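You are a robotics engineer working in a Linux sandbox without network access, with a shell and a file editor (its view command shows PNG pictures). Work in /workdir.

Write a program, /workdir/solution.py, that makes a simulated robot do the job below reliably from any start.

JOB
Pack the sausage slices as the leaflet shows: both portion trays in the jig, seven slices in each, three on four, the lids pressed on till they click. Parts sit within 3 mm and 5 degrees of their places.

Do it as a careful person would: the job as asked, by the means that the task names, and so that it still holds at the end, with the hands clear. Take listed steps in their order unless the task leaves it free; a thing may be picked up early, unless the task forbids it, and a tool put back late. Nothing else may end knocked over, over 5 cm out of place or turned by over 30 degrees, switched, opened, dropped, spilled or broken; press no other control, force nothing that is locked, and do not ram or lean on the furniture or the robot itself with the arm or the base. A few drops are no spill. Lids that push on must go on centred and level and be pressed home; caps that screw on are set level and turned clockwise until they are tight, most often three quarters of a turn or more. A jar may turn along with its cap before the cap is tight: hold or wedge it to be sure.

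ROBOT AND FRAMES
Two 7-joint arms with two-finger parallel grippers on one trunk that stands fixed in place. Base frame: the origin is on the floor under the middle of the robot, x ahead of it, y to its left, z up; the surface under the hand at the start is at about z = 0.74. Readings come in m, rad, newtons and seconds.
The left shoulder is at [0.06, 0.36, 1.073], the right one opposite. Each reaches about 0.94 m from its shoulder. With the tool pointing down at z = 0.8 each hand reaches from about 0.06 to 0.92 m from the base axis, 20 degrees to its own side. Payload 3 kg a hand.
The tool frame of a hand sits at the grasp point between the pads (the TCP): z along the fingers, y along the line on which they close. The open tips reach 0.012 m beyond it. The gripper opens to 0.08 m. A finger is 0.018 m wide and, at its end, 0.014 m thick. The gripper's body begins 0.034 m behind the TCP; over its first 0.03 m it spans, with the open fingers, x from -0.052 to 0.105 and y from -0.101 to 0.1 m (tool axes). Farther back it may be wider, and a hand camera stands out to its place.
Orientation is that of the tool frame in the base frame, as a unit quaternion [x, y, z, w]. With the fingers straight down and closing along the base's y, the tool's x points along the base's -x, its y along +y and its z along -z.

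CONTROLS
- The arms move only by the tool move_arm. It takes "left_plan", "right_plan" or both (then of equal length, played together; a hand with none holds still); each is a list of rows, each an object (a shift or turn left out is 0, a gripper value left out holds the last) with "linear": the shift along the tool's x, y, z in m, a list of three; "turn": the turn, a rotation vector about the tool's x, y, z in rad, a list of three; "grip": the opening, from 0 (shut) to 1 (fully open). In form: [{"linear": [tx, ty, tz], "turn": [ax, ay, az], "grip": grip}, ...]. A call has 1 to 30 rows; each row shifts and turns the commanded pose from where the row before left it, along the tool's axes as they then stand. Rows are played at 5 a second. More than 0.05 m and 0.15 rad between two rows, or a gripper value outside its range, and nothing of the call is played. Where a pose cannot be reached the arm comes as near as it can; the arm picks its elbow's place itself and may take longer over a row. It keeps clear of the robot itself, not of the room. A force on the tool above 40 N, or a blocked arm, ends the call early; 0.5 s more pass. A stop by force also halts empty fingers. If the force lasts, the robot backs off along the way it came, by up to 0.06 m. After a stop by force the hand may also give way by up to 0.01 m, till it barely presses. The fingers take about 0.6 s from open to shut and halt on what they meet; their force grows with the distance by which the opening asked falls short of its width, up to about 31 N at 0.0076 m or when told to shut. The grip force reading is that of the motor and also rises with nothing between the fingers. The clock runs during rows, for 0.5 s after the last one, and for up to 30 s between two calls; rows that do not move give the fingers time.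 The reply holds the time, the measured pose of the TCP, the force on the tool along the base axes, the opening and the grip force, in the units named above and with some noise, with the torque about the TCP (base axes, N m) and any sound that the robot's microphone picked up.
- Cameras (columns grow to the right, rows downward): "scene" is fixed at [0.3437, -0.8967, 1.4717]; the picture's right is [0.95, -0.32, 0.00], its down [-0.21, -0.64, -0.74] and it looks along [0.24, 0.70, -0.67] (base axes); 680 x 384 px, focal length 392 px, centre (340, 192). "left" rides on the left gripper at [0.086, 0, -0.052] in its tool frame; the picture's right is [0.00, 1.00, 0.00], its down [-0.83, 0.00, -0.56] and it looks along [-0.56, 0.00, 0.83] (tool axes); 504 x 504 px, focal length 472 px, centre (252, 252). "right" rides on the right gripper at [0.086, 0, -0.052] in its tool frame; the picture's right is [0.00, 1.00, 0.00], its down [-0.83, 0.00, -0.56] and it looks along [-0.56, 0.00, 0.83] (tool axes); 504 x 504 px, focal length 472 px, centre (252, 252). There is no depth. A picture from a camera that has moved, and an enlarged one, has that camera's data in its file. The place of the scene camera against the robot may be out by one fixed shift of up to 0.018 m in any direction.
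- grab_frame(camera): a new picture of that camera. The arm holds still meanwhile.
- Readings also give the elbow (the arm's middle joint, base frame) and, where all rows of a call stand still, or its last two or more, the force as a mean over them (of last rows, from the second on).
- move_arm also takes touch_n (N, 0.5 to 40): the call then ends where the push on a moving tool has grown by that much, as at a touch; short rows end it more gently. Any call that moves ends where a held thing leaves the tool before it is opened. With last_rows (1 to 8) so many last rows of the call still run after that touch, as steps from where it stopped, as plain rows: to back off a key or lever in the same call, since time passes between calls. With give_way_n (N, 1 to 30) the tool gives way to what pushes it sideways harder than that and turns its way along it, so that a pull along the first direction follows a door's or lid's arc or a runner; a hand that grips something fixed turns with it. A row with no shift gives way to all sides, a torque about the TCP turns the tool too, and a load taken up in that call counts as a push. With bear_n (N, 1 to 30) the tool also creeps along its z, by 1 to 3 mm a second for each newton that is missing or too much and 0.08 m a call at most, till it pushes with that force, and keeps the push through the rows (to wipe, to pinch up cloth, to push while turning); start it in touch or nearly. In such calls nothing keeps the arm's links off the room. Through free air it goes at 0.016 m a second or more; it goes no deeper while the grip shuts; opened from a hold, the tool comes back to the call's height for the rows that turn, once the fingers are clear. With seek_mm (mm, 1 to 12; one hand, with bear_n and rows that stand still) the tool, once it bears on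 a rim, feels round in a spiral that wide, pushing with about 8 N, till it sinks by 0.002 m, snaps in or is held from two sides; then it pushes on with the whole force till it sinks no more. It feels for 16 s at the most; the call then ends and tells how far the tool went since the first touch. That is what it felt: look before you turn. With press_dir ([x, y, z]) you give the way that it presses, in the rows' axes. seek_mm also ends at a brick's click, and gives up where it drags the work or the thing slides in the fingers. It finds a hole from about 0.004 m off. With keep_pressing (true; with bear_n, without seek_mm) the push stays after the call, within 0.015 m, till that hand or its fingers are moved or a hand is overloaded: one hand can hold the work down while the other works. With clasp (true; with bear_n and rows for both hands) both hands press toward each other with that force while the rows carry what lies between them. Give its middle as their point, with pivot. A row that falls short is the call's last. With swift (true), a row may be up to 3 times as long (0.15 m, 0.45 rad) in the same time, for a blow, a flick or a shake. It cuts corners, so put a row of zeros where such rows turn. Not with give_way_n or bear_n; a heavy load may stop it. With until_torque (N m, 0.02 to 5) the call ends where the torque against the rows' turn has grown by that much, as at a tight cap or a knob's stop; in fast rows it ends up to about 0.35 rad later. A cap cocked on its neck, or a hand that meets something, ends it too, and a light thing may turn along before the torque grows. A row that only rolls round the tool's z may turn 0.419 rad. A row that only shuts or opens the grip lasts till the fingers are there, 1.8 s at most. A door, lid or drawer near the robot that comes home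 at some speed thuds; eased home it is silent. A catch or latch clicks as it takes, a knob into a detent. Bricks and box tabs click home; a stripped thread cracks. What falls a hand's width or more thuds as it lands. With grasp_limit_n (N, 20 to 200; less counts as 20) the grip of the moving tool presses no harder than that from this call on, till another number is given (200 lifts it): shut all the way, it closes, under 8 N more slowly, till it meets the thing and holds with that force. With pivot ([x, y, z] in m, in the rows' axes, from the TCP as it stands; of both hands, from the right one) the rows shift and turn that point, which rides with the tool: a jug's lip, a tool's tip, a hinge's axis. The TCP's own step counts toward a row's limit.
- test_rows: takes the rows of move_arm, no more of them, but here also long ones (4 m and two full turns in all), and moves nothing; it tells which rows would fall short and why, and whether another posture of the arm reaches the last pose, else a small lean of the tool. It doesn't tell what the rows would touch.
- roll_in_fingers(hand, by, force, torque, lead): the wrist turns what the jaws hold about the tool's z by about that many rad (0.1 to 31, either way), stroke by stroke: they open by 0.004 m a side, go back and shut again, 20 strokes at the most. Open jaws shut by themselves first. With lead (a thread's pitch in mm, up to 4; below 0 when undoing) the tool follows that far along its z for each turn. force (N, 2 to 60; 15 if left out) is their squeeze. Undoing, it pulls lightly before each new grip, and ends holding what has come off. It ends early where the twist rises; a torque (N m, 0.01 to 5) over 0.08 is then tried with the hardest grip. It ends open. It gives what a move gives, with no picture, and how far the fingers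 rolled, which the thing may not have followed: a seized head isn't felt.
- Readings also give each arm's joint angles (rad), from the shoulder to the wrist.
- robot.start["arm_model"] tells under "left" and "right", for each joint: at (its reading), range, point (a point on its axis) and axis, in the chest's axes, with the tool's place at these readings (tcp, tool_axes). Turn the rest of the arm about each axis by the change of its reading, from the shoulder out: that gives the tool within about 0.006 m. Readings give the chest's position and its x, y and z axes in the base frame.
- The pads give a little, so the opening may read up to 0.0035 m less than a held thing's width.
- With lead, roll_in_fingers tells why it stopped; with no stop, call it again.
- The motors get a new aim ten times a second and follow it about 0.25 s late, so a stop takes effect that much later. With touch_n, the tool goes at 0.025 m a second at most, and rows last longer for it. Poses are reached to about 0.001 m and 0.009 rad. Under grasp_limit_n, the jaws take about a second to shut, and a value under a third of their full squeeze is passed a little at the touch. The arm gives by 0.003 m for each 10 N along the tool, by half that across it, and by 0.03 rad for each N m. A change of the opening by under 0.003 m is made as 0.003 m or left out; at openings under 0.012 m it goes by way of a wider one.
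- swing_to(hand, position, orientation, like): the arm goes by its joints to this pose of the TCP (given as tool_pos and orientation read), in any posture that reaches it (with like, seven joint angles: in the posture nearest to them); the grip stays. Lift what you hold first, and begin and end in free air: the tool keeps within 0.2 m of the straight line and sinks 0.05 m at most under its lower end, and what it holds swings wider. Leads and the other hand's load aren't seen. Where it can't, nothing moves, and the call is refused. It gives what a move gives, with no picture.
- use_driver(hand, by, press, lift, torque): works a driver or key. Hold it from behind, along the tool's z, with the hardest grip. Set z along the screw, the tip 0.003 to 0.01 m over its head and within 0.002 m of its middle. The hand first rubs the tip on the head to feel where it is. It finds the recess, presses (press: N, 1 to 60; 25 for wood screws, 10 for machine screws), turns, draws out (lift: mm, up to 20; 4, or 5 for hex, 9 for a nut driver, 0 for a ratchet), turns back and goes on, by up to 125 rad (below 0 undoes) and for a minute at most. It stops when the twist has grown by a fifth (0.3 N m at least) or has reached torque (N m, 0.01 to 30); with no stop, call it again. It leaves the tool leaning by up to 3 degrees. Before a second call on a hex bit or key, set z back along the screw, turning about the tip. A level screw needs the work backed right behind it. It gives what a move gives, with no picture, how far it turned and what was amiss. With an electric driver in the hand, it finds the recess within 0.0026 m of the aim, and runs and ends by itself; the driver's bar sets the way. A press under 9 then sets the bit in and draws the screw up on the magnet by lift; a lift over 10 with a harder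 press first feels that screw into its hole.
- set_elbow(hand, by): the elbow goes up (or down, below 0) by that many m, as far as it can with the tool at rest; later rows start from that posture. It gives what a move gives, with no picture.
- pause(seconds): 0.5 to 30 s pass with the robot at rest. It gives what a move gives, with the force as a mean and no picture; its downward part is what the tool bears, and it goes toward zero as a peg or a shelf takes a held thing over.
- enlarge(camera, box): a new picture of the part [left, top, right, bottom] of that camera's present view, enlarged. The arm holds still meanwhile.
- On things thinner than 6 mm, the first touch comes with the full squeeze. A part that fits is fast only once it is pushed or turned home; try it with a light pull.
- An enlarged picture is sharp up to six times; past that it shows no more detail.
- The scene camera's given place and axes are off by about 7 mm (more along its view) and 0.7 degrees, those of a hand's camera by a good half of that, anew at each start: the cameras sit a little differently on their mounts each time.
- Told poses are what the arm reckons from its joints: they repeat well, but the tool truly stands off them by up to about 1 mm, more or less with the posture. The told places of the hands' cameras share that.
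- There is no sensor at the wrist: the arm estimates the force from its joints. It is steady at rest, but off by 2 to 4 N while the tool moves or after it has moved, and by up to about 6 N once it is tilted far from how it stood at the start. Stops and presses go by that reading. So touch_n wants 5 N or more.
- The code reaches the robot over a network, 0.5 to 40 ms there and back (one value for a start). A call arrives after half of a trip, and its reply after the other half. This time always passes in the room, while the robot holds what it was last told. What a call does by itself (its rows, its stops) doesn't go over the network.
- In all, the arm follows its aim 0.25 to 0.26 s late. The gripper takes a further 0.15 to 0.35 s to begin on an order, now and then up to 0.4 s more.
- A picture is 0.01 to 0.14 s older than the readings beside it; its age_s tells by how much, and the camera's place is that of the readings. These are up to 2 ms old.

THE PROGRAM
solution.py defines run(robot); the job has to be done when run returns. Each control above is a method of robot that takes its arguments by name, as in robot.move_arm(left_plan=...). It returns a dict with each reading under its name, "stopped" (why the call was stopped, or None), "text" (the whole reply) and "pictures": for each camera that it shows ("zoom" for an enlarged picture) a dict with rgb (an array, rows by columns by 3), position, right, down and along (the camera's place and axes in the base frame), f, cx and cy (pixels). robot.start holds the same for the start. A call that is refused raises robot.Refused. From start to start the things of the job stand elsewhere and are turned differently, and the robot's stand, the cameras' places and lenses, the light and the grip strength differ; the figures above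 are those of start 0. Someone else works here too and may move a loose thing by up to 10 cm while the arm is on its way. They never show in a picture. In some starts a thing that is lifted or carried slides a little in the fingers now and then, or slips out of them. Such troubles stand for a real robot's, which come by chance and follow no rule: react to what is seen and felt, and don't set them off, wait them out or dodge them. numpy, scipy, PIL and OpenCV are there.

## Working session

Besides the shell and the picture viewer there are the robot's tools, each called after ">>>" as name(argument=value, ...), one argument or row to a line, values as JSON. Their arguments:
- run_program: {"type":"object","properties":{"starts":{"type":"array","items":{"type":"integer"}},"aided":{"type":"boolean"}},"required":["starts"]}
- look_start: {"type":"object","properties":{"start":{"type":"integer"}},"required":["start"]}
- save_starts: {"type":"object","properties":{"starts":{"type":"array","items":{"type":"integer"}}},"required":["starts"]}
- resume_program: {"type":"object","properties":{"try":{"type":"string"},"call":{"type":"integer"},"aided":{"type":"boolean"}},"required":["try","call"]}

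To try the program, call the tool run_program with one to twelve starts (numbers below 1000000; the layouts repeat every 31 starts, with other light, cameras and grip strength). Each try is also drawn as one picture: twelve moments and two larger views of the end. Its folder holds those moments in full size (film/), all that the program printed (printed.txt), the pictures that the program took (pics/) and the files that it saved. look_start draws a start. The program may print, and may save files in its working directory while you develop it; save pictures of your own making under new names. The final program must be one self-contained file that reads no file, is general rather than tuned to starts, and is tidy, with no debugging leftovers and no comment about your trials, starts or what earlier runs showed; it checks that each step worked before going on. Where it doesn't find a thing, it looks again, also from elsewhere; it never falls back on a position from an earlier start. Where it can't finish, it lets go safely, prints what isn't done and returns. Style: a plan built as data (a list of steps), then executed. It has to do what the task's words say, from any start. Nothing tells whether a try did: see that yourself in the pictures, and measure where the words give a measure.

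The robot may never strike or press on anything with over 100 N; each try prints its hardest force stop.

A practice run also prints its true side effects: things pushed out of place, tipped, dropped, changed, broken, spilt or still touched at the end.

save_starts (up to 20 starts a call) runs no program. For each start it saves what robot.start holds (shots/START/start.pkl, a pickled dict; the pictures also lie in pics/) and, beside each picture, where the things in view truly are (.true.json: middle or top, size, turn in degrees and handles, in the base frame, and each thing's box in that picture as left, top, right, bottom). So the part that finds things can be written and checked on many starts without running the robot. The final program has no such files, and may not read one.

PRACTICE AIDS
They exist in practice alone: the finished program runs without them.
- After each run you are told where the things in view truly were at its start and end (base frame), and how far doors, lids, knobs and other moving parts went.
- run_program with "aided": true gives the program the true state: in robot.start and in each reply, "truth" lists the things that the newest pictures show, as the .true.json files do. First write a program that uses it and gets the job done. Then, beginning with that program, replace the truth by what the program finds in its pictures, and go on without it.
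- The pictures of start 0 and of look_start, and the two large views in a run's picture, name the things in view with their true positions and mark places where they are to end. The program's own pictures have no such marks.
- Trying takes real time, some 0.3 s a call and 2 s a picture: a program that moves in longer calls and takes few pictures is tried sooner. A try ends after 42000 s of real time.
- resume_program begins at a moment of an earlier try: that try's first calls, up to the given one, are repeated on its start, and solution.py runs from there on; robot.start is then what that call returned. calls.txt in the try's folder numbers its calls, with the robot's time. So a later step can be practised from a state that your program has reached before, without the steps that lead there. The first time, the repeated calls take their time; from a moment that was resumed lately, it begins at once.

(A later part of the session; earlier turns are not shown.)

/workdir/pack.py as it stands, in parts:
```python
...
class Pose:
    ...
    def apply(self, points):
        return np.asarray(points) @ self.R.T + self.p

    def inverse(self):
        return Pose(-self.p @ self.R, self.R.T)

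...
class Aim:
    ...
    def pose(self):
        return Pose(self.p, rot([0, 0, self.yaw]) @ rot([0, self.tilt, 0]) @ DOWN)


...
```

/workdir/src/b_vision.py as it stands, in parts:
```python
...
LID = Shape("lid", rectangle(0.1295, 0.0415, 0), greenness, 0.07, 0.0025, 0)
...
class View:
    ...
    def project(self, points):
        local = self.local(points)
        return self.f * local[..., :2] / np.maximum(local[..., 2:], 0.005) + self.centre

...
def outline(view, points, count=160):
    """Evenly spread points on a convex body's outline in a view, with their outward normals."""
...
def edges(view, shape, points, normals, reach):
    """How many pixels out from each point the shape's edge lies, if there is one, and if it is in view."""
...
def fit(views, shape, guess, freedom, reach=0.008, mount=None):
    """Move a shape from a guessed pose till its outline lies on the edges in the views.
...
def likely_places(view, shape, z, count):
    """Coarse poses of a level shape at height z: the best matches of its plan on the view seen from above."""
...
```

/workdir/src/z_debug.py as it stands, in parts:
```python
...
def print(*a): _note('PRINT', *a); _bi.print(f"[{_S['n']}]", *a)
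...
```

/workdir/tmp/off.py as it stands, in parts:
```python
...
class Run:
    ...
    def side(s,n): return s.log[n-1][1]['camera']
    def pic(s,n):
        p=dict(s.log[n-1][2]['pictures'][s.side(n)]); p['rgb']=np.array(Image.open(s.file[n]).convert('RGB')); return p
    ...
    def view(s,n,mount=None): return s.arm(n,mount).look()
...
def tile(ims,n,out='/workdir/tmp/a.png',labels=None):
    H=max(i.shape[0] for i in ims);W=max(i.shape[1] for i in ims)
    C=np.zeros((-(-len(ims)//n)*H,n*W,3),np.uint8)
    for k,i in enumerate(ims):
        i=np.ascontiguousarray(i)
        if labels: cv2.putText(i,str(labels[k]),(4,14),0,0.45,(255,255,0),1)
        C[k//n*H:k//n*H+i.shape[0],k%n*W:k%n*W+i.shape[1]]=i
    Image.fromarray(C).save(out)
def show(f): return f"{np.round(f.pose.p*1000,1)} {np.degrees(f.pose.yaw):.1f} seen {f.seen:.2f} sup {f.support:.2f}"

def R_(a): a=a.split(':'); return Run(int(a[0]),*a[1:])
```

View /workdir/tmp/a.png

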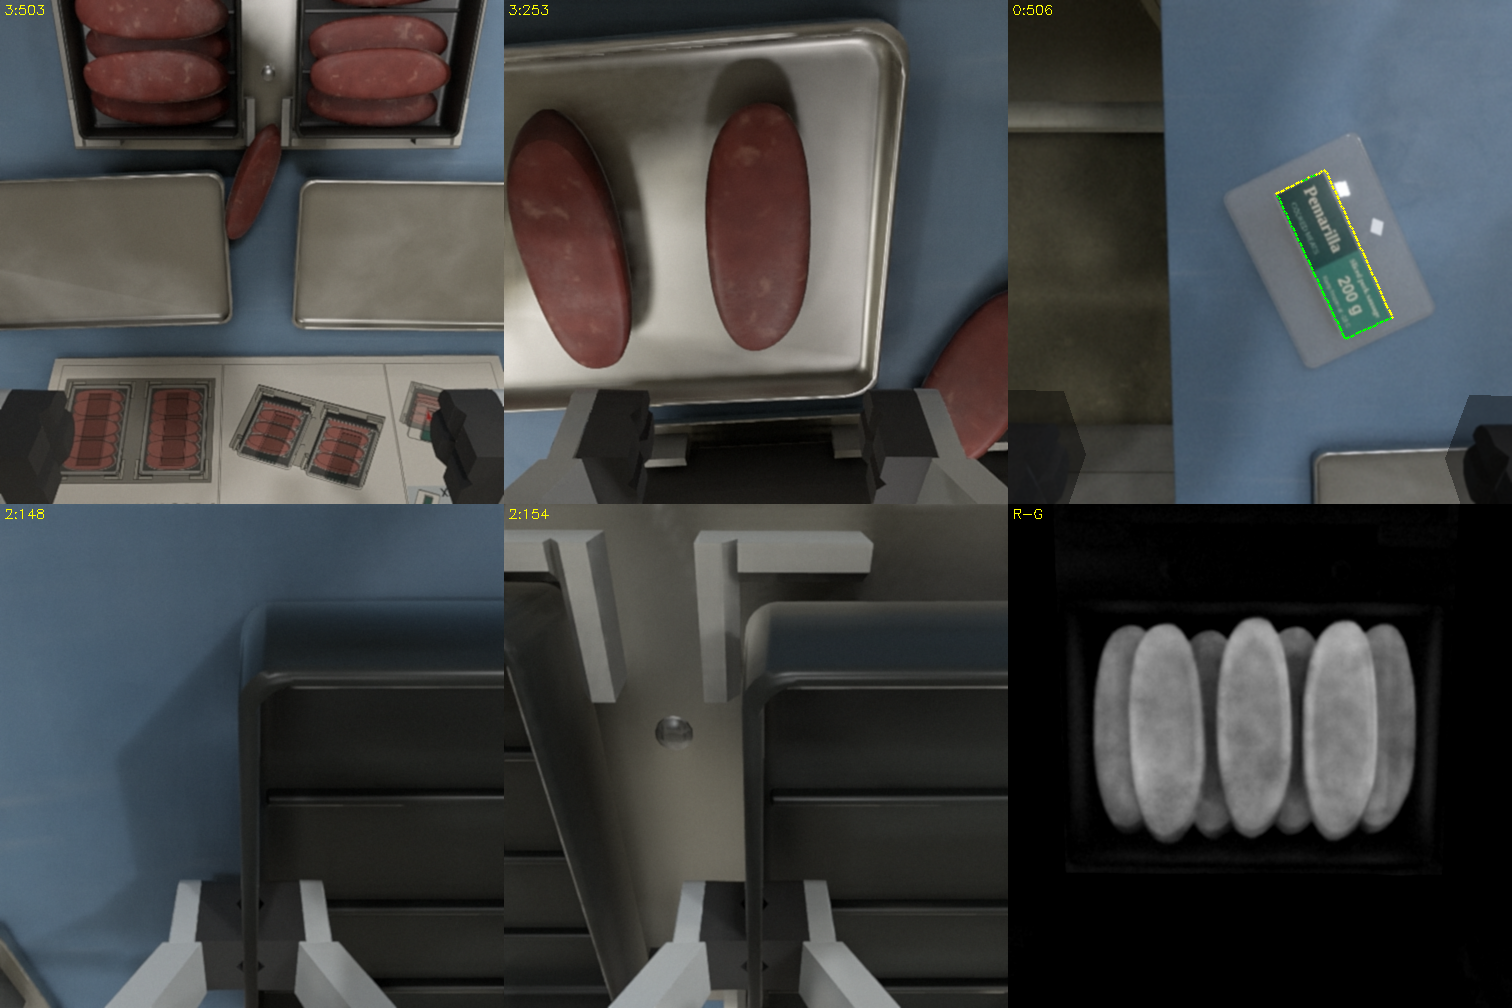

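```bash
cd /workdir/tmp; python3 - <<'E'
import json,glob,collections
C=collections.defaultdict(set)
for s in range(20):
    for f in glob.glob(f'/workdir/shots/{s}/pics/*.true.json'):
        j=json.load(open(f)); j=j if isinstance(j,list) else j.get('things',j)
        for t in j: C[(t['name'],tuple(t['size']))].add(s)
for k,v in sorted(C.items()): print(k,sorted(v))
E
cat > t10.py <<'E'
from off import *
ims=[];lab=[]
for a in ('9','10:0','10:2','10:3','10:4'):
    r=R_(a); k=0
    for n in r.file:
        if not 48<n<80: continue
        v=r.view(n)
        for p in likely_places(v,LID,0.7625,1):
            f=fit([v],LID,p,[.02,.02,.0005,0,0,.2],0.0125)
            if f.seen>0.97 and f.support>0.3:
                P,N=outline(v,f.pose.apply(LID.points)); off,found,seen,span,sc=edges(v,LID,P,N,0.006); Q=f.pose.inverse().apply(P); o=[]
                for ax,sg,h in ((0,1,.06475),(0,-1,.06475),(1,1,.02075),(1,-1,.02075)):
                    m=found&(abs(Q[:,ax]*sg-h)<1e-5); o.append(np.median(off[m]/sc[m])*1000)
                print(a,n,r.side(n),round(129.5+o[0]+o[1],1),round(41.5+o[2]+o[3],1),show(f))
                if k==0:
                    k=1; B,A=np.meshgrid(np.arange(-.07,.07,.0004),np.arange(-.095,.095,.0004),indexing='ij')
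                    ims.append(cv2.remap(r.pic(n)['rgb'],v.project(f.pose.apply(np.stack([A,B,0*A],-1))).astype('f4'),None,cv2.INTER_CUBIC)); lab.append(a)
ims.append(Run(10,2).pic(331)['rgb'][:350,:475]); lab.append('331')
tile(ims,3,labels=lab)
E
python3 t10.py
```

```text
('frozen sausage slice', (0.096, 0.034, 0.01)) [0, 1, 2, 3, 4, 5, 6, 7, 8, 9, 10, 11, 12, 13, 14, 15, 16, 17, 18, 19]
('portion tray', (0.114, 0.16, 0.032)) [0, 1, 2, 3, 4, 5, 6, 7, 8, 9, 10, 11, 12, 13, 14, 15, 16, 17, 18, 19]
('tray lid', (0.122, 0.168, 0.022)) [2, 14]
9 52 left 127.9 39.0 [591.1 317.5 762.3] 41.6 seen 1.00 sup 0.58
9 69 right 127.6 38.5 [ 570.8 -612.5  762.3] -28.1 seen 1.00 sup 0.64
10:0 54 left 128.2 39.3 [564.6 380.6 762.2] -8.8 seen 1.00 sup 0.72
10:0 56 left nan 39.7 [563.1 377.5 762.4] -8.3 seen 1.00 sup 0.61
10:0 69 right 127.2 38.3 [ 540.7 -544.6  762.3] 24.3 seen 1.00 sup 0.55
10:0 71 right 127.8 39.2 [ 538.6 -542.7  762.4] 26.0 seen 1.00 sup 0.50
10:2 52 left 127.0 37.8 [576.5 346.5 762.4] -60.0 seen 1.00 sup 0.46
10:2 54 left 127.3 38.3 [576.2 345.7 762.4] -60.4 seen 1.00 sup 0.56
10:2 67 right 126.6 37.8 [ 577.7 -571.6  762.5] -88.8 seen 1.00 sup 0.48
10:2 69 right 127.0 38.0 [ 575.3 -570.4  762.4] -90.4 seen 1.00 sup 0.44
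10:3 50 left 127.4 38.6 [471.9 324.6 762.3] 58.9 seen 1.00 sup 0.51
10:3 69 right 127.0 38.2 [ 555.5 -597.1  762.4] 37.4 seen 1.00 sup 0.49
10:4 50 left 128.3 38.9 [487.8 329.4 762.2] 47.7 seen 1.00 sup 0.67
10:4 52 left nan 38.5 [486.6 326.5 762.5] 48.6 seen 1.00 sup 0.34
10:4 67 right 128.1 39.3 [ 546.8 -548.3  762.2] 6.6 seen 1.00 sup 0.61
10:4 69 right 128.3 39.6 [ 546.1 -547.2  762.3] 6.5 seen 1.00 sup 0.57
10:4 75 right nan 39.9 [ 804.7 -138.9  762.5] 1.0 seen 1.00 sup 0.40
numpy/_core/fromnumeric.py:3860: RuntimeWarning: Mean of empty slice.
  return _methods._mean(a, axis=axis, dtype=dtype,
numpy/_core/_methods.py:144: RuntimeWarning: invalid value encountered in scalar divide
  ret = ret.dtype.type(ret / rcount)
```

View /workdir/tmp/a.png

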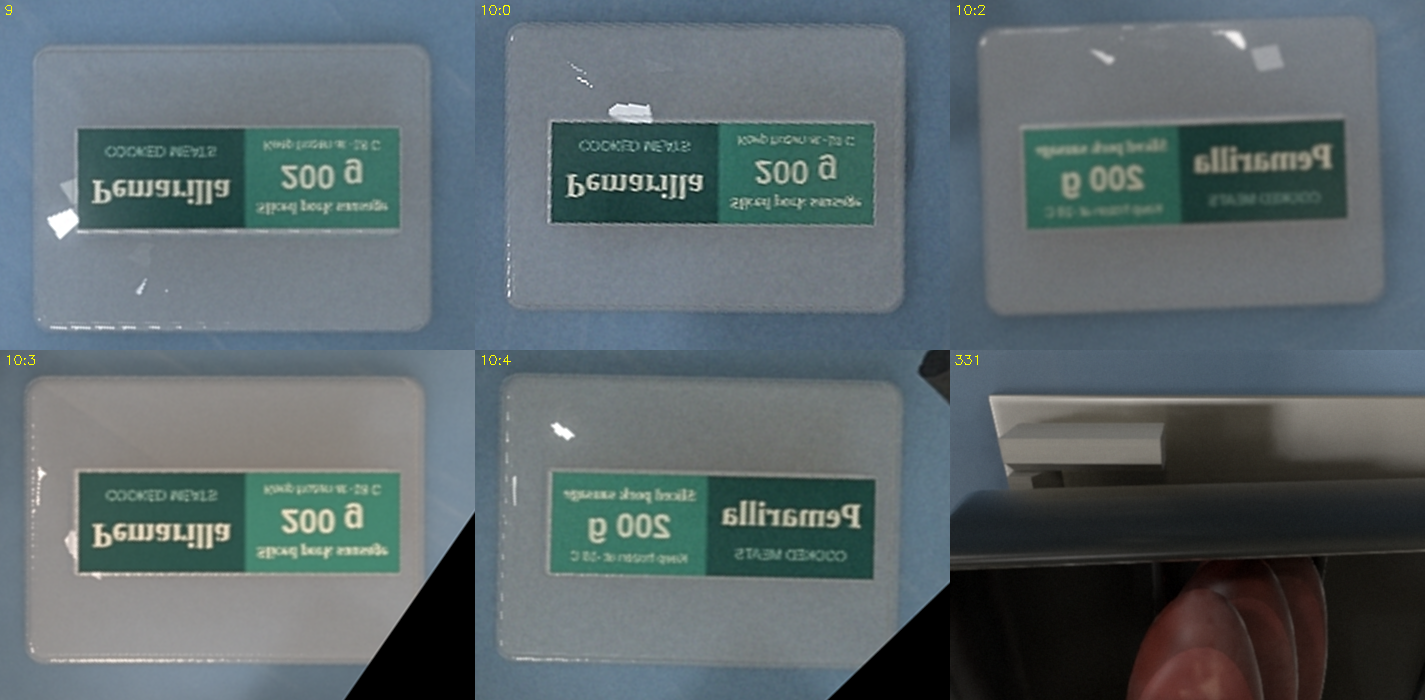

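```bash
cd /workdir && cat build.sh && cat src/a_head.py src/b_vision.py
```

```text
#!/bin/bash
cd /workdir; cat src/[a-e]_*.py > pack.py
if [ "$1" = clean ]; then cp pack.py solution.py; else cat pack.py src/z_debug.py > solution.py; fi
python3 -c "import ast;ast.parse(open('/workdir/solution.py').read())" && python3 -c "exec(open('/workdir/solution.py').read())" && wc -l pack.py
"""Pack fourteen sausage slices into two lidded portion trays, as the leaflet shows.

Everything is found with the two hand cameras, by fitting the outlines of known shapes.
Lengths are in m and angles in rad; poses are in the base frame unless said otherwise.
"""
import cv2
import numpy as np
from scipy.spatial.transform import Rotation

# The robot.
SHOULDER = {"left": np.array([0.06, 0.36, 1.073]), "right": np.array([0.06, -0.36, 1.073])}
SIGN = {"left": 1, "right": -1}
DOWN = np.diag([-1.0, 1.0, -1.0])
FULL_OPENING = 0.08
TIP = 0.012                 # how far the finger tips reach beyond the TCP
FINGER = 0.0144             # thickness of a finger's end

# The workplace.
NOMINAL_TABLE = 0.74
WORK_AREA = np.array([[0.25, -0.80], [0.95, 0.70]])
PLATE = 0.004               # thickness of the jig's plate, of a tray's floor and of a steel sheet
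POCKET_Y = 0.076            # from the jig's middle to a pocket's middle
TRAY_SIZE = (0.160, 0.114, 0.032)
TRAY_WALL = 0.003
SLICE_WIDTH, SLICE_THICKNESS = 0.034, 0.010
LID_HEIGHT = 0.022          # from the skirt's foot to the label
LID_HOME = 0.048            # from the tray's foot to the label of a lid that is pressed home
PITCH = 0.0385              # from slice to slice along a tray


class Trouble(Exception):
    """An action went wrong in a way that another attempt may mend."""


def rot(vector):
    return Rotation.from_rotvec(vector).as_matrix()


def rotvec(matrix):
    return Rotation.from_matrix(matrix).as_rotvec()


def wrap(angle, period=2 * np.pi):
    return (angle + period / 2) % period - period / 2


class Pose:
    """A rigid frame: its origin p and its axes, the columns of R."""

    def __init__(self, p, R=np.eye(3)):
        self.p, self.R = np.array(p, float), R

    @staticmethod
    def level(x, y, z, yaw=0.0):
        return Pose([x, y, z], rot([0, 0, yaw]))

    def __matmul__(self, other):
        return Pose(self.apply(other.p), self.R @ other.R)

    def apply(self, points):
        return np.asarray(points) @ self.R.T + self.p

    def inverse(self):
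        return Pose(-self.p @ self.R, self.R.T)

    def nudged(self, change):
        """The pose after a shift and a turn (six numbers) in its own axes."""
        return self @ Pose(change[:3], rot(change[3:]))

    def distance(self, other):
        return np.linalg.norm(self.p[:2] - other.p[:2])

    @property
    def yaw(self):
        return np.arctan2(self.R[1, 0], self.R[0, 0])

    @property
    def lean(self):
        return np.arccos(min(1.0, abs(self.R[2, 2])))


# ---------------------------------------------------------------- vision

def paleness(r, g, b):
    return (r - b) / (r + b + 60)


def blackness(r, g, b):
    return 0.5 * paleness(r, g, b) - 0.5 * np.log(b + 60)


def redness(r, g, b):
    return (r - g) / (r + g + 30)


def greenness(r, g, b):
    return (g - r) / (g + r + 20)


def rectangle(length, width, z, radius=0.0):
    """Points round a level rectangle with rounded corners."""
    points = []
    for quarter, (sx, sy) in enumerate([(1, 1), (-1, 1), (-1, -1), (1, -1)]):
        for angle in np.linspace(quarter, quarter + 1, 5 if radius else 1) * np.pi / 2:
            points.append([sx * (length / 2 - radius) + radius * np.cos(angle),
                           sy * (width / 2 - radius) + radius * np.sin(angle), z])
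    return np.array(points)


def box(low, high):
    return np.array([[x, y, z] for x in (low[0], high[0]) for y in (low[1], high[1])
                     for z in (low[2], high[2])])


def oval(half_length, half_width, x, z):
    """Points round one face of a slice, which is a little blunter than an ellipse."""
    angle = np.linspace(0, 2 * np.pi, 64, endpoint=False)
    c, s = np.cos(angle), np.sin(angle)
    return np.c_[x + half_length * np.sign(c) * abs(c) ** 0.85,
                 half_width * np.sign(s) * abs(s) ** 0.85, z + 0 * c]


class Shape:
    """A convex body, and the colour feature that is higher on it than round it."""

    def __init__(self, name, points, feature, contrast, cell, top, polar=False):
        self.name, self.points, self.feature, self.contrast = name, points, feature, contrast
        self.cell = cell        # grid size of the coarse search
        self.top = top          # height of the upper face over the shape's origin
        self.polar = polar      # whether a half turn changes its look
        self.spacing = 1.5 * points[:, :2].max(0).min()     # fits nearer than this are of one thing


JIG = Shape("jig", rectangle(0.192, 0.298, 0), paleness, 0.04, 0.004, 0)
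TRAY = Shape("tray", rectangle(0.1615, 0.115, TRAY_SIZE[2], 0.007), blackness, 0.04, 0.003, TRAY_SIZE[2])
SLICE = Shape("slice", np.r_[oval(0.046, 0.0162, 0.0027, 0.0028), oval(0.046, 0.0162, -0.0027, -0.0028)],
              redness, 0.03, 0.002, 0.002, polar=True)
LID = Shape("lid", rectangle(0.1295, 0.0415, 0), greenness, 0.07, 0.0025, 0)
JIG_POSTS = [box([sx * 0.053, pocket + sy * 0.028, 0], [sx * 0.092, pocket + sy * 0.069, 0.014])
             for pocket in (-POCKET_Y, POCKET_Y) for sx in (-1, 1) for sy in (-1, 1)]


class View:
    """A picture with its camera's pose and a mask of the pixels that may be used."""

    def __init__(self, picture, mount):
        axes = np.c_[picture["right"], picture["down"], picture["along"]]
        self.told = Pose(picture["position"], rot(rotvec(axes)))
        self.camera = self.told.nudged(mount)
        self.f = picture["f"]
        self.centre = np.array([picture["cx"], picture["cy"]]) - 0.5
        self.rgb = cv2.GaussianBlur(np.asarray(picture["rgb"], np.float32), (0, 0), 0.8)
        self.clear = np.ones(self.rgb.shape[:2], np.float32)
        self.features = {}

    def local(self, points):
        return (points - self.camera.p) @ self.camera.R

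    def project(self, points):
        local = self.local(points)
        return self.f * local[..., :2] / np.maximum(local[..., 2:], 0.005) + self.centre

    def region(self, points):
        """The mask of the pixels that a convex body covers."""
        mask = np.zeros_like(self.clear)
        cv2.fillConvexPoly(mask, cv2.convexHull(np.rint(self.project(points)).astype(np.int32)), 1.0)
        return mask

    def hide(self, points):
        self.clear = self.clear * (1 - self.region(points))

    def sample(self, feature, pixels):
        """The feature at these pixels, and which of them may be used."""
        if feature not in self.features:
            self.features[feature] = feature(*np.moveaxis(self.rgb, 2, 0))
        pixels = np.clip(pixels, -9, 9999).astype(np.float32)
        return (cv2.remap(self.features[feature], pixels, None, cv2.INTER_LINEAR),
                cv2.remap(self.clear, pixels, None, cv2.INTER_LINEAR) > 0.999)


def outline(view, points, count=160):
    """Evenly spread points on a convex body's outline in a view, with their outward normals."""
    pixels = view.project(points)
    first = cv2.convexHull(pixels.astype(np.float32), returnPoints=False)[:, 0]
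    second = np.roll(first, -1)
    lengths = np.linalg.norm(points[second] - points[first], axis=1)
    ends = np.cumsum(lengths)
    along = (np.arange(count) + 0.5) / count * ends[-1]
    k = np.searchsorted(ends, along)
    share = ((ends[k] - along) / lengths[k])[:, None]
    side = pixels[second[k]] - pixels[first[k]]
    normals = np.c_[side[:, 1], -side[:, 0]] / np.linalg.norm(side, axis=1, keepdims=True)
    return share * points[first[k]] + (1 - share) * points[second[k]], normals


def edges(view, shape, points, normals, reach):
    """How many pixels out from each point the shape's edge lies, if there is one, and if it is in view."""
    scale = view.f / np.maximum(view.local(points)[:, 2], 0.005)
    step = np.maximum(reach * scale, 4.0) / 16
    gap = np.maximum(2 * step, 1.3)[:, None]
    offsets = np.arange(-16, 17) * step[:, None]
    pixels = view.project(points)[:, None]
    inner, inner_clear = view.sample(shape.feature, pixels + (offsets - gap)[..., None] * normals[:, None])
    outer, outer_clear = view.sample(shape.feature, pixels + (offsets + gap)[..., None] * normals[:, None])
    clear = inner_clear & outer_clear
    drop = np.where(clear, inner - outer, 0)
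    peaks = drop[:, 1:-1] * ((drop[:, 1:-1] >= drop[:, :-2]) & (drop[:, 1:-1] >= drop[:, 2:]))
    rows, best = np.arange(len(points)), 1 + peaks.argmax(1)
    before, peak, after = (drop[rows, best + k] for k in (-1, 0, 1))
    between = np.clip(0.5 * (before - after) / np.minimum(before - 2 * peak + after, -1e-9), -1, 1)
    seen = clear[:, 10:23].all(1)
    return (best - 16 + between) * step, seen & (peaks[rows, best - 1] > shape.contrast), seen, step * 16, scale


class Fit:
    """A fitted pose, the share of the outline that was in view and the share of that which lay on edges."""

    def __init__(self, pose, seen, support):
        self.pose, self.seen, self.support = pose, seen, support

    def good(self, seen=0.55, support=0.7):
        return self.seen >= seen and self.support >= support


def fit(views, shape, guess, freedom, reach=0.008, mount=None):
    """Move a shape from a guessed pose till its outline lies on the edges in the views.

    freedom tells how far the guess may be out, for three shifts and three turns in the shape's axes.
    If a mount is given, this correction of the camera's pose is fitted too, in place.
    """
    spread = np.r_[freedom, [0.01] * 3 + [0.02] * 3 if mount is not None else [0] * 6] + 1e-7
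    change = np.r_[np.zeros(6), mount if mount is not None else np.zeros(6)]
    for width in np.maximum(reach * 0.7 ** np.arange(10), 0.0015):
        pose = guess.nudged(change[:6])
        normal, target = np.diag(spread ** -2.0), -change * spread ** -2.0
        total = in_view = on_edge = 0
        for view in views:
            points, normals = outline(view, pose.apply(shape.points))
            offset, found, seen, span, scale = edges(view, shape, points, normals, width)
            local = view.local(points)
            slope = np.c_[normals, -(normals * local[:, :2]).sum(1) / np.maximum(local[:, 2], 0.005)]
            slope *= scale[:, None]
            own = slope @ view.camera.R.T @ pose.R
            jacobian = np.c_[own, np.cross((points - pose.p) @ pose.R, own), -slope, np.cross(slope, local)]
            weight = found / (1 + (3 * offset / span) ** 2) ** 2 / (0.5 * span) ** 2
            normal += jacobian.T @ (weight[:, None] * jacobian)
            target += jacobian.T @ (weight * offset)
            total, in_view = total + len(points), in_view + seen.sum()
            on_edge += (found & (abs(offset) < np.maximum(1.8, 0.0008 * scale))).sum()
        change += np.linalg.solve(normal, target)
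        if mount is not None:
            mount[:] = change[6:]
            for view in views:
                view.camera = view.told.nudged(mount)
    return Fit(guess.nudged(change[:6]), in_view / total, on_edge / max(in_view, 1))


def polish(views, shape, pose, freedom):
    """The best of the fits from round a pose, for highlights give a rim a second edge inside the true one."""
    steps = [(0, 0), (0.0018, 0), (-0.0018, 0), (0, 0.0018), (0, -0.0018)]
    return max((fit(views, shape, pose @ Pose.level(x, y, 0), freedom, 0.0015) for x, y in steps),
               key=lambda result: result.support)


def likely_places(view, shape, z, count):
    """Coarse poses of a level shape at height z: the best matches of its plan on the view seen from above."""
    axes = [np.arange(low, high, shape.cell) for low, high in WORK_AREA.T]
    grid = np.stack(np.meshgrid(*axes, [z + shape.top], indexing="ij"), -1)[:, :, 0]
    values, clear = view.sample(shape.feature, view.project(grid))
    clear &= view.local(grid)[..., 2] > 0.02
    if not clear.any():
        return []
    window = tuple(slice(index.min(), index.max() + 1) for index in np.nonzero(clear))
    grid, clear = grid[window], clear[window].astype(np.float32)
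    values = values[window] * clear
    radius = int(np.linalg.norm(shape.points[:, :2], axis=1).max() / shape.cell) + 5
    disc = cv2.getStructuringElement(cv2.MORPH_ELLIPSE, (7, 7))
    yaws = np.radians(np.arange(-90, 90, 6))
    scores = []
    for yaw in yaws:
        plan = np.zeros((2 * radius + 1,) * 2, np.float32)
        corners = np.rint(Pose.level(0, 0, 0, yaw).apply(shape.points)[:, 1::-1] / shape.cell) + radius
        cv2.fillConvexPoly(plan, cv2.convexHull(corners.astype(np.int32)), 1.0)
        means = []
        for band in (plan - cv2.erode(plan, disc, iterations=2), cv2.dilate(plan, disc) - plan):
            share, total = (cv2.filter2D(image, -1, band / band.sum(), borderType=cv2.BORDER_CONSTANT)
                            for image in (clear, values))
            means.append(total / np.maximum(share, 0.01))
        scores.append((means[0] - means[1]) * np.sqrt(abs(share)) * (share > 0.5))
    best, best_yaw = np.max(scores, 0), yaws[np.argmax(scores, 0)]
    places = []
    while len(places) < count and best.max() > shape.contrast:
        peak = np.unravel_index(best.argmax(), best.shape)
        places.append(Pose.level(*grid[peak][:2], z, best_yaw[peak]))
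        best[np.linalg.norm(grid - grid[peak], axis=2) < 0.028] = 0
    return places


HALF_TURN = Pose.level(0, 0, 0, np.pi)


def search(view, shape, z, rise=0.002, count=4, seen=0.55):
    """The fits of all things of this shape that lie level at about height z in a view."""
    found = []
    for place in likely_places(view, shape, z, count):
        guesses = [place, place @ HALF_TURN] if shape.polar else [place]
        best = max((fit([view], shape, guess, [0.02, 0.02, rise, 0, 0, 0.2], 5 * shape.cell)
                    for guess in guesses), key=lambda result: result.support)
        if best.good(seen):
            found.append(best)
    return distinct(shape, found)


def distinct(shape, fits):
    """The best fit of each thing."""
    kept = []
    for result in sorted(fits, key=lambda result: -result.seen * result.support):
        if all(result.pose.distance(other.pose) > shape.spacing for other in kept):
            kept.append(result)
    return kept
```

```bash
cd /workdir && cat src/c_arm.py src/z_debug.py
```

```text
# ---------------------------------------------------------------- arms

class Aim:
    """A place for the TCP. At yaw 0 the camera is on the robot's side; a tilt raises the camera."""

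    def __init__(self, p, yaw=0.0, tilt=0.0):
        self.p, self.yaw, self.tilt = np.array(p, float), yaw, tilt

    @staticmethod
    def over(pose, z, tilt=0.0):
        return Aim([*pose.p[:2], z], pose.yaw, tilt)

    def at(self, z):
        return Aim([*self.p[:2], z], self.yaw, self.tilt)

    @property
    def pose(self):
        return Pose(self.p, rot([0, 0, self.yaw]) @ rot([0, self.tilt, 0]) @ DOWN)


class Arm:
    CAMERA = np.array([0.086, 0.0, -0.052])
    CAMERA_AXIS = np.array([-0.56, 0.0, 0.83])
    WRIST_MIDDLE, WRIST_SWING = -0.785, 2.70
    STRETCH = 0.707         # the most that the wrist's centre may be from the shoulder

    def __init__(self, robot, side):
        self.robot, self.side = robot, side
        self.reply = robot.start
        self.mount = np.zeros(6)
        self.aim = Aim(self.tool.p, self.level.yaw)
        self.parked = False
        self.jig = None     # the jig's pose as this arm finds it

    def reading(self, name):
        return self.reply[f"{self.side}_{name}"]

    @property
    def tool(self):
        return Pose(self.reading("tool_pos"), Rotation.from_quat(self.reading("orientation")).as_matrix())

    @property
    def level(self):
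        """The level frame at the TCP whose yaw is that of the tool."""
        closing = self.tool.R[:, 1]
        return Pose.level(*self.tool.p, np.arctan2(-closing[0], closing[1]))

    def wrist_turn(self, aim):
        """How far the last joint is from the middle of its range at this aim."""
        x, y, _ = aim.p - SHOULDER[self.side]
        return wrap(SIGN[self.side] * (aim.yaw - np.arctan2(y, x)) - self.WRIST_MIDDLE)

    def unwound_yaw(self, aim):
        x, y, _ = aim.p - SHOULDER[self.side]
        return np.arctan2(y, x) + SIGN[self.side] * (self.wrist_turn(aim) + self.WRIST_MIDDLE)

    def stretch(self, aim):
        axis = aim.pose.R[:, 2]
        wrist = aim.p - 0.207 * axis - SHOULDER[self.side]
        return np.hypot(np.linalg.norm(np.cross(wrist, axis)) - 0.088, wrist @ axis)

    def reaches(self, aim):
        return self.stretch(aim) <= self.STRETCH and abs(self.wrist_turn(aim)) <= self.WRIST_SWING

    def viewing(self, point, yaw, tilt, distance):
        """The aim that puts a point in the middle of the camera's picture."""
        return Aim(point - Aim([0, 0, 0], yaw, tilt).pose.apply(self.CAMERA + distance * self.CAMERA_AXIS),
                   yaw, tilt)

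    def play(self, rows, **options):
        """Play rows; returns why they were stopped, if they were."""
        for first in range(0, len(rows), 30):
            self.reply = self.robot.move_arm(**{f"{self.side}_plan": rows[first:first + 30]}, **options)
            if self.reply["stopped"]:
                break
        return self.reply["stopped"]

    def rows(self, aim, step):
        """The rows of a straight way from the measured pose to an aim."""
        last = self.tool
        start = Aim(last.p, self.level.yaw, np.arcsin(last.R[2, 0]))
        yaw = self.unwound_yaw(start)
        turn, tip = self.unwound_yaw(aim) - yaw, aim.tilt - start.tilt
        count = int(max(np.linalg.norm(aim.p - start.p) / step, np.hypot(turn, tip) / 0.12)) + 1
        rows = []
        for share in np.arange(1, count + 1) / count:
            pose = Aim(start.p + share * (aim.p - start.p), yaw + share * turn, start.tilt + share * tip).pose
            change, last = last.inverse() @ pose, pose
            rows.append({"linear": change.p.tolist(), "turn": rotvec(change.R).tolist()})
        return rows

    def arrived(self, aim, within):
        miss = aim.pose.inverse() @ self.tool
        return np.linalg.norm(miss.p) < within and np.linalg.norm(rotvec(miss.R)) < 12 * within

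    def move(self, aim, step=0.04, opening=None):
        """Go straight to an aim through free air."""
        self.aim, self.parked = aim, False
        for _ in range(3):
            rows = self.rows(aim, step) + [{}, {}]
            if opening is not None:
                rows[0]["grip"] = opening / FULL_OPENING
            if self.play(rows):
                raise Trouble(f"the {self.side} arm was stopped: {self.reply['stopped']}")
            if self.arrived(aim, 0.004):
                return
        raise Trouble(f"the {self.side} arm fell short of {np.round(aim.p, 3)}")

    def settle(self, aim):
        """Go to an aim, and take out what friction in the joints leaves over."""
        self.move(aim, 0.015)
        for _ in range(2):
            if not self.arrived(aim, 0.0006):
                self.move(aim)

    def feel(self, aim, force=8.0, step=0.004):
        """Go slowly toward an aim; returns whether something was touched on the way."""
        self.aim = aim
        return bool(self.play(self.rows(aim, step), touch_n=force))

    def rise(self, z):
        if self.tool.p[2] < z - 0.003:
            self.move(Aim(self.tool.p, self.level.yaw, self.aim.tilt).at(z), 0.02)

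    def grip(self, opening):
        self.play([{"grip": opening / FULL_OPENING}], grasp_limit_n=20)

    def look(self):
        """A view from the hand's camera, without the fingers."""
        view = View(self.robot.grab_frame(camera=self.side)["pictures"][self.side], self.mount)
        inside = self.reading("gripper_width") / 2
        for sign in (-1, 1):
            view.hide(self.tool.apply(box([-0.01, sign * (inside - 0.001), -0.04],
                                          [0.0105, sign * (inside + FINGER + 0.003), TIP + 0.001])))
        return view




# ================================================================ development logging
import pickle as _pk, time as _time, traceback as _tb, builtins as _bi
np.set_printoptions(precision=4, suppress=True, linewidth=170)
_LOG = []; _OUT = []; _S = dict(truth=[], n=0, pic=0)
def _note(*a): _OUT.append(f"[{_S['n']:4d}] " + ' '.join(str(x) for x in a))
def print(*a): _note('PRINT', *a); _bi.print(f"[{_S['n']}]", *a)
def _r(v, k=1000, d=1): return np.round(np.array(v, float) * k, d).tolist()
def _true(name, p):
    T = [t for t in _S['truth'] or [] if name in t['name'] and (name != 'tray' or 'lid' not in t['name'])]
    return min(T, key=lambda t: np.linalg.norm(np.array(t['centre']) - p), default=None)
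def _err(shape, pose):
    t = _true(shape.name, pose.p)
    if t is None: return ''
    c = np.array(t['centre']) + [0, 0, dict(tray=-0.016, lid=0.011).get(shape.name, 0)]
    if np.linalg.norm(c - pose.p) > 0.06: return 'no truth'
    dy = np.degrees(pose.yaw) - t['yaw'] - (0 if shape.name == 'slice' else 90)
    return f"ERR {_r(pose.p - c)} {wrap(dy, 360 if shape.name == 'slice' else 180):.1f} tilt {t['tilt']}"
class _Proxy:
    def __init__(s, r): s.r = r; s.start = r.start; s.Refused = r.Refused; _S['truth'] = r.start.get('truth')
    def __getattr__(s, name):
        def call(**k):
            _S['n'] += 1
            r = getattr(s.r, name)(**k)
            if r.get('truth') is not None: _S['truth'] = r['truth']
            rec = dict(r)
            if r.get('pictures'):
                _S['pic'] = _S['n']
                rec['pictures'] = {c: {a: b for a, b in p.items() if a != 'rgb'} for c, p in r['pictures'].items()}
            _LOG.append((name, k, rec))
            if name == 'move_arm':
                h = 'left' if 'left_plan' in k else 'right'
                extra = [l for l in r['text'].split('\n') if not l.startswith(('time_s', 'left', 'right', 'chest', 'truth', 'stopped'))]
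                if extra or r['stopped']: _note('   ', h, 'STOP' if r['stopped'] else '', (r['stopped'] or '')[:150], extra or '', _r(r[h + '_tool_pos']), r[h + '_contact_force'], r[h + '_gripper_width'])
            return r
        return call
def _wrap_method(cls, name, after=None):
    f = getattr(cls, name)
    def g(self, *a, **k):
        if after is None: _note(name, *[getattr(x, 'side', getattr(x, 'name', x)) for x in a if isinstance(x, (str, tuple, Arm, Shape, float))])
        r = f(self, *a, **k)
        if after: after(self, r, *a)
        return r
    setattr(cls, name, g)
_fit, _search = fit, search
def fit(views, shape, guess, *a, **k):
    r = _fit(views, shape, guess, *a, **k)
    if not _S.get('quiet'):
        _note(f"    fit {shape.name} pic {_S['pic']} moved {_r((guess.inverse() @ r.pose).p)} {_r(rotvec(guess.R.T @ r.pose.R), 57.3)} seen {r.seen:.2f} sup {r.support:.2f}", _err(shape, r.pose))
    return r
def search(view, shape, *a, **k):
    _S['quiet'] = True
    try: return _search(view, shape, *a, **k)
    finally: _S['quiet'] = False
_polish = polish
def polish(views, shape, guess, *a):
    _S['quiet'] = True
    r = _polish(views, shape, guess, *a); _S['quiet'] = False
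    _note(f"    polish {shape.name} moved {_r((guess.inverse() @ r.pose).p)} sup {r.support:.2f}", _err(shape, r.pose))
    return r
for _n in vars(Packer).copy():
    if _n in ('calibrate', 'survey', 'load_tray', 'lay_slice', 'close_lid', 'restage', 'let_go', 'take_slice', 'push_to_end', 'nudge_slice', 'recover', 'put_back', 'press_lid', 'clear_stray', 'check_pack'): _wrap_method(Packer, _n)
_wrap_method(Packer, 'calibrate', lambda s, r, side: _note('    mount', _r(s.arms[side].mount), 'jig', _r(s.arms[side].jig.p), round(s.arms[side].jig.yaw, 4)))
_wrap_method(Packer, 'survey', lambda s, r, *a: _note('    found', {k.name: len(v) for k, v in s.loose.items()}))
_wrap_method(Packer, 'spot', lambda s, r, arm, shape, pose, *a: _note(f"    spot {shape.name} {arm.side} pic {_S['pic']} at {_r(r.p, d=0)} yaw {np.degrees(r.yaw):.0f} tilt {arm.aim.tilt:.2f} moved {_r(r.p - pose.p)}", _err(shape, r)))
_wrap_method(Packer, 'pinch', lambda s, r, arm, *a: _note('    pinch', arm.reading('gripper_width'), arm.reading('finger_force')))
_run = run
def run(robot):
    t = _time.time()
    try: _run(_Proxy(robot))
    except Exception:
        print(_tb.format_exc())
    finally:
        _note('real', round(_time.time() - t), 's')
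        open('notes.txt', 'w').write('\n'.join(_OUT) + '\n')
        _pk.dump(({k: v for k, v in robot.start.items() if k != 'pictures'}, _LOG), open('log.pkl', 'wb'))
```

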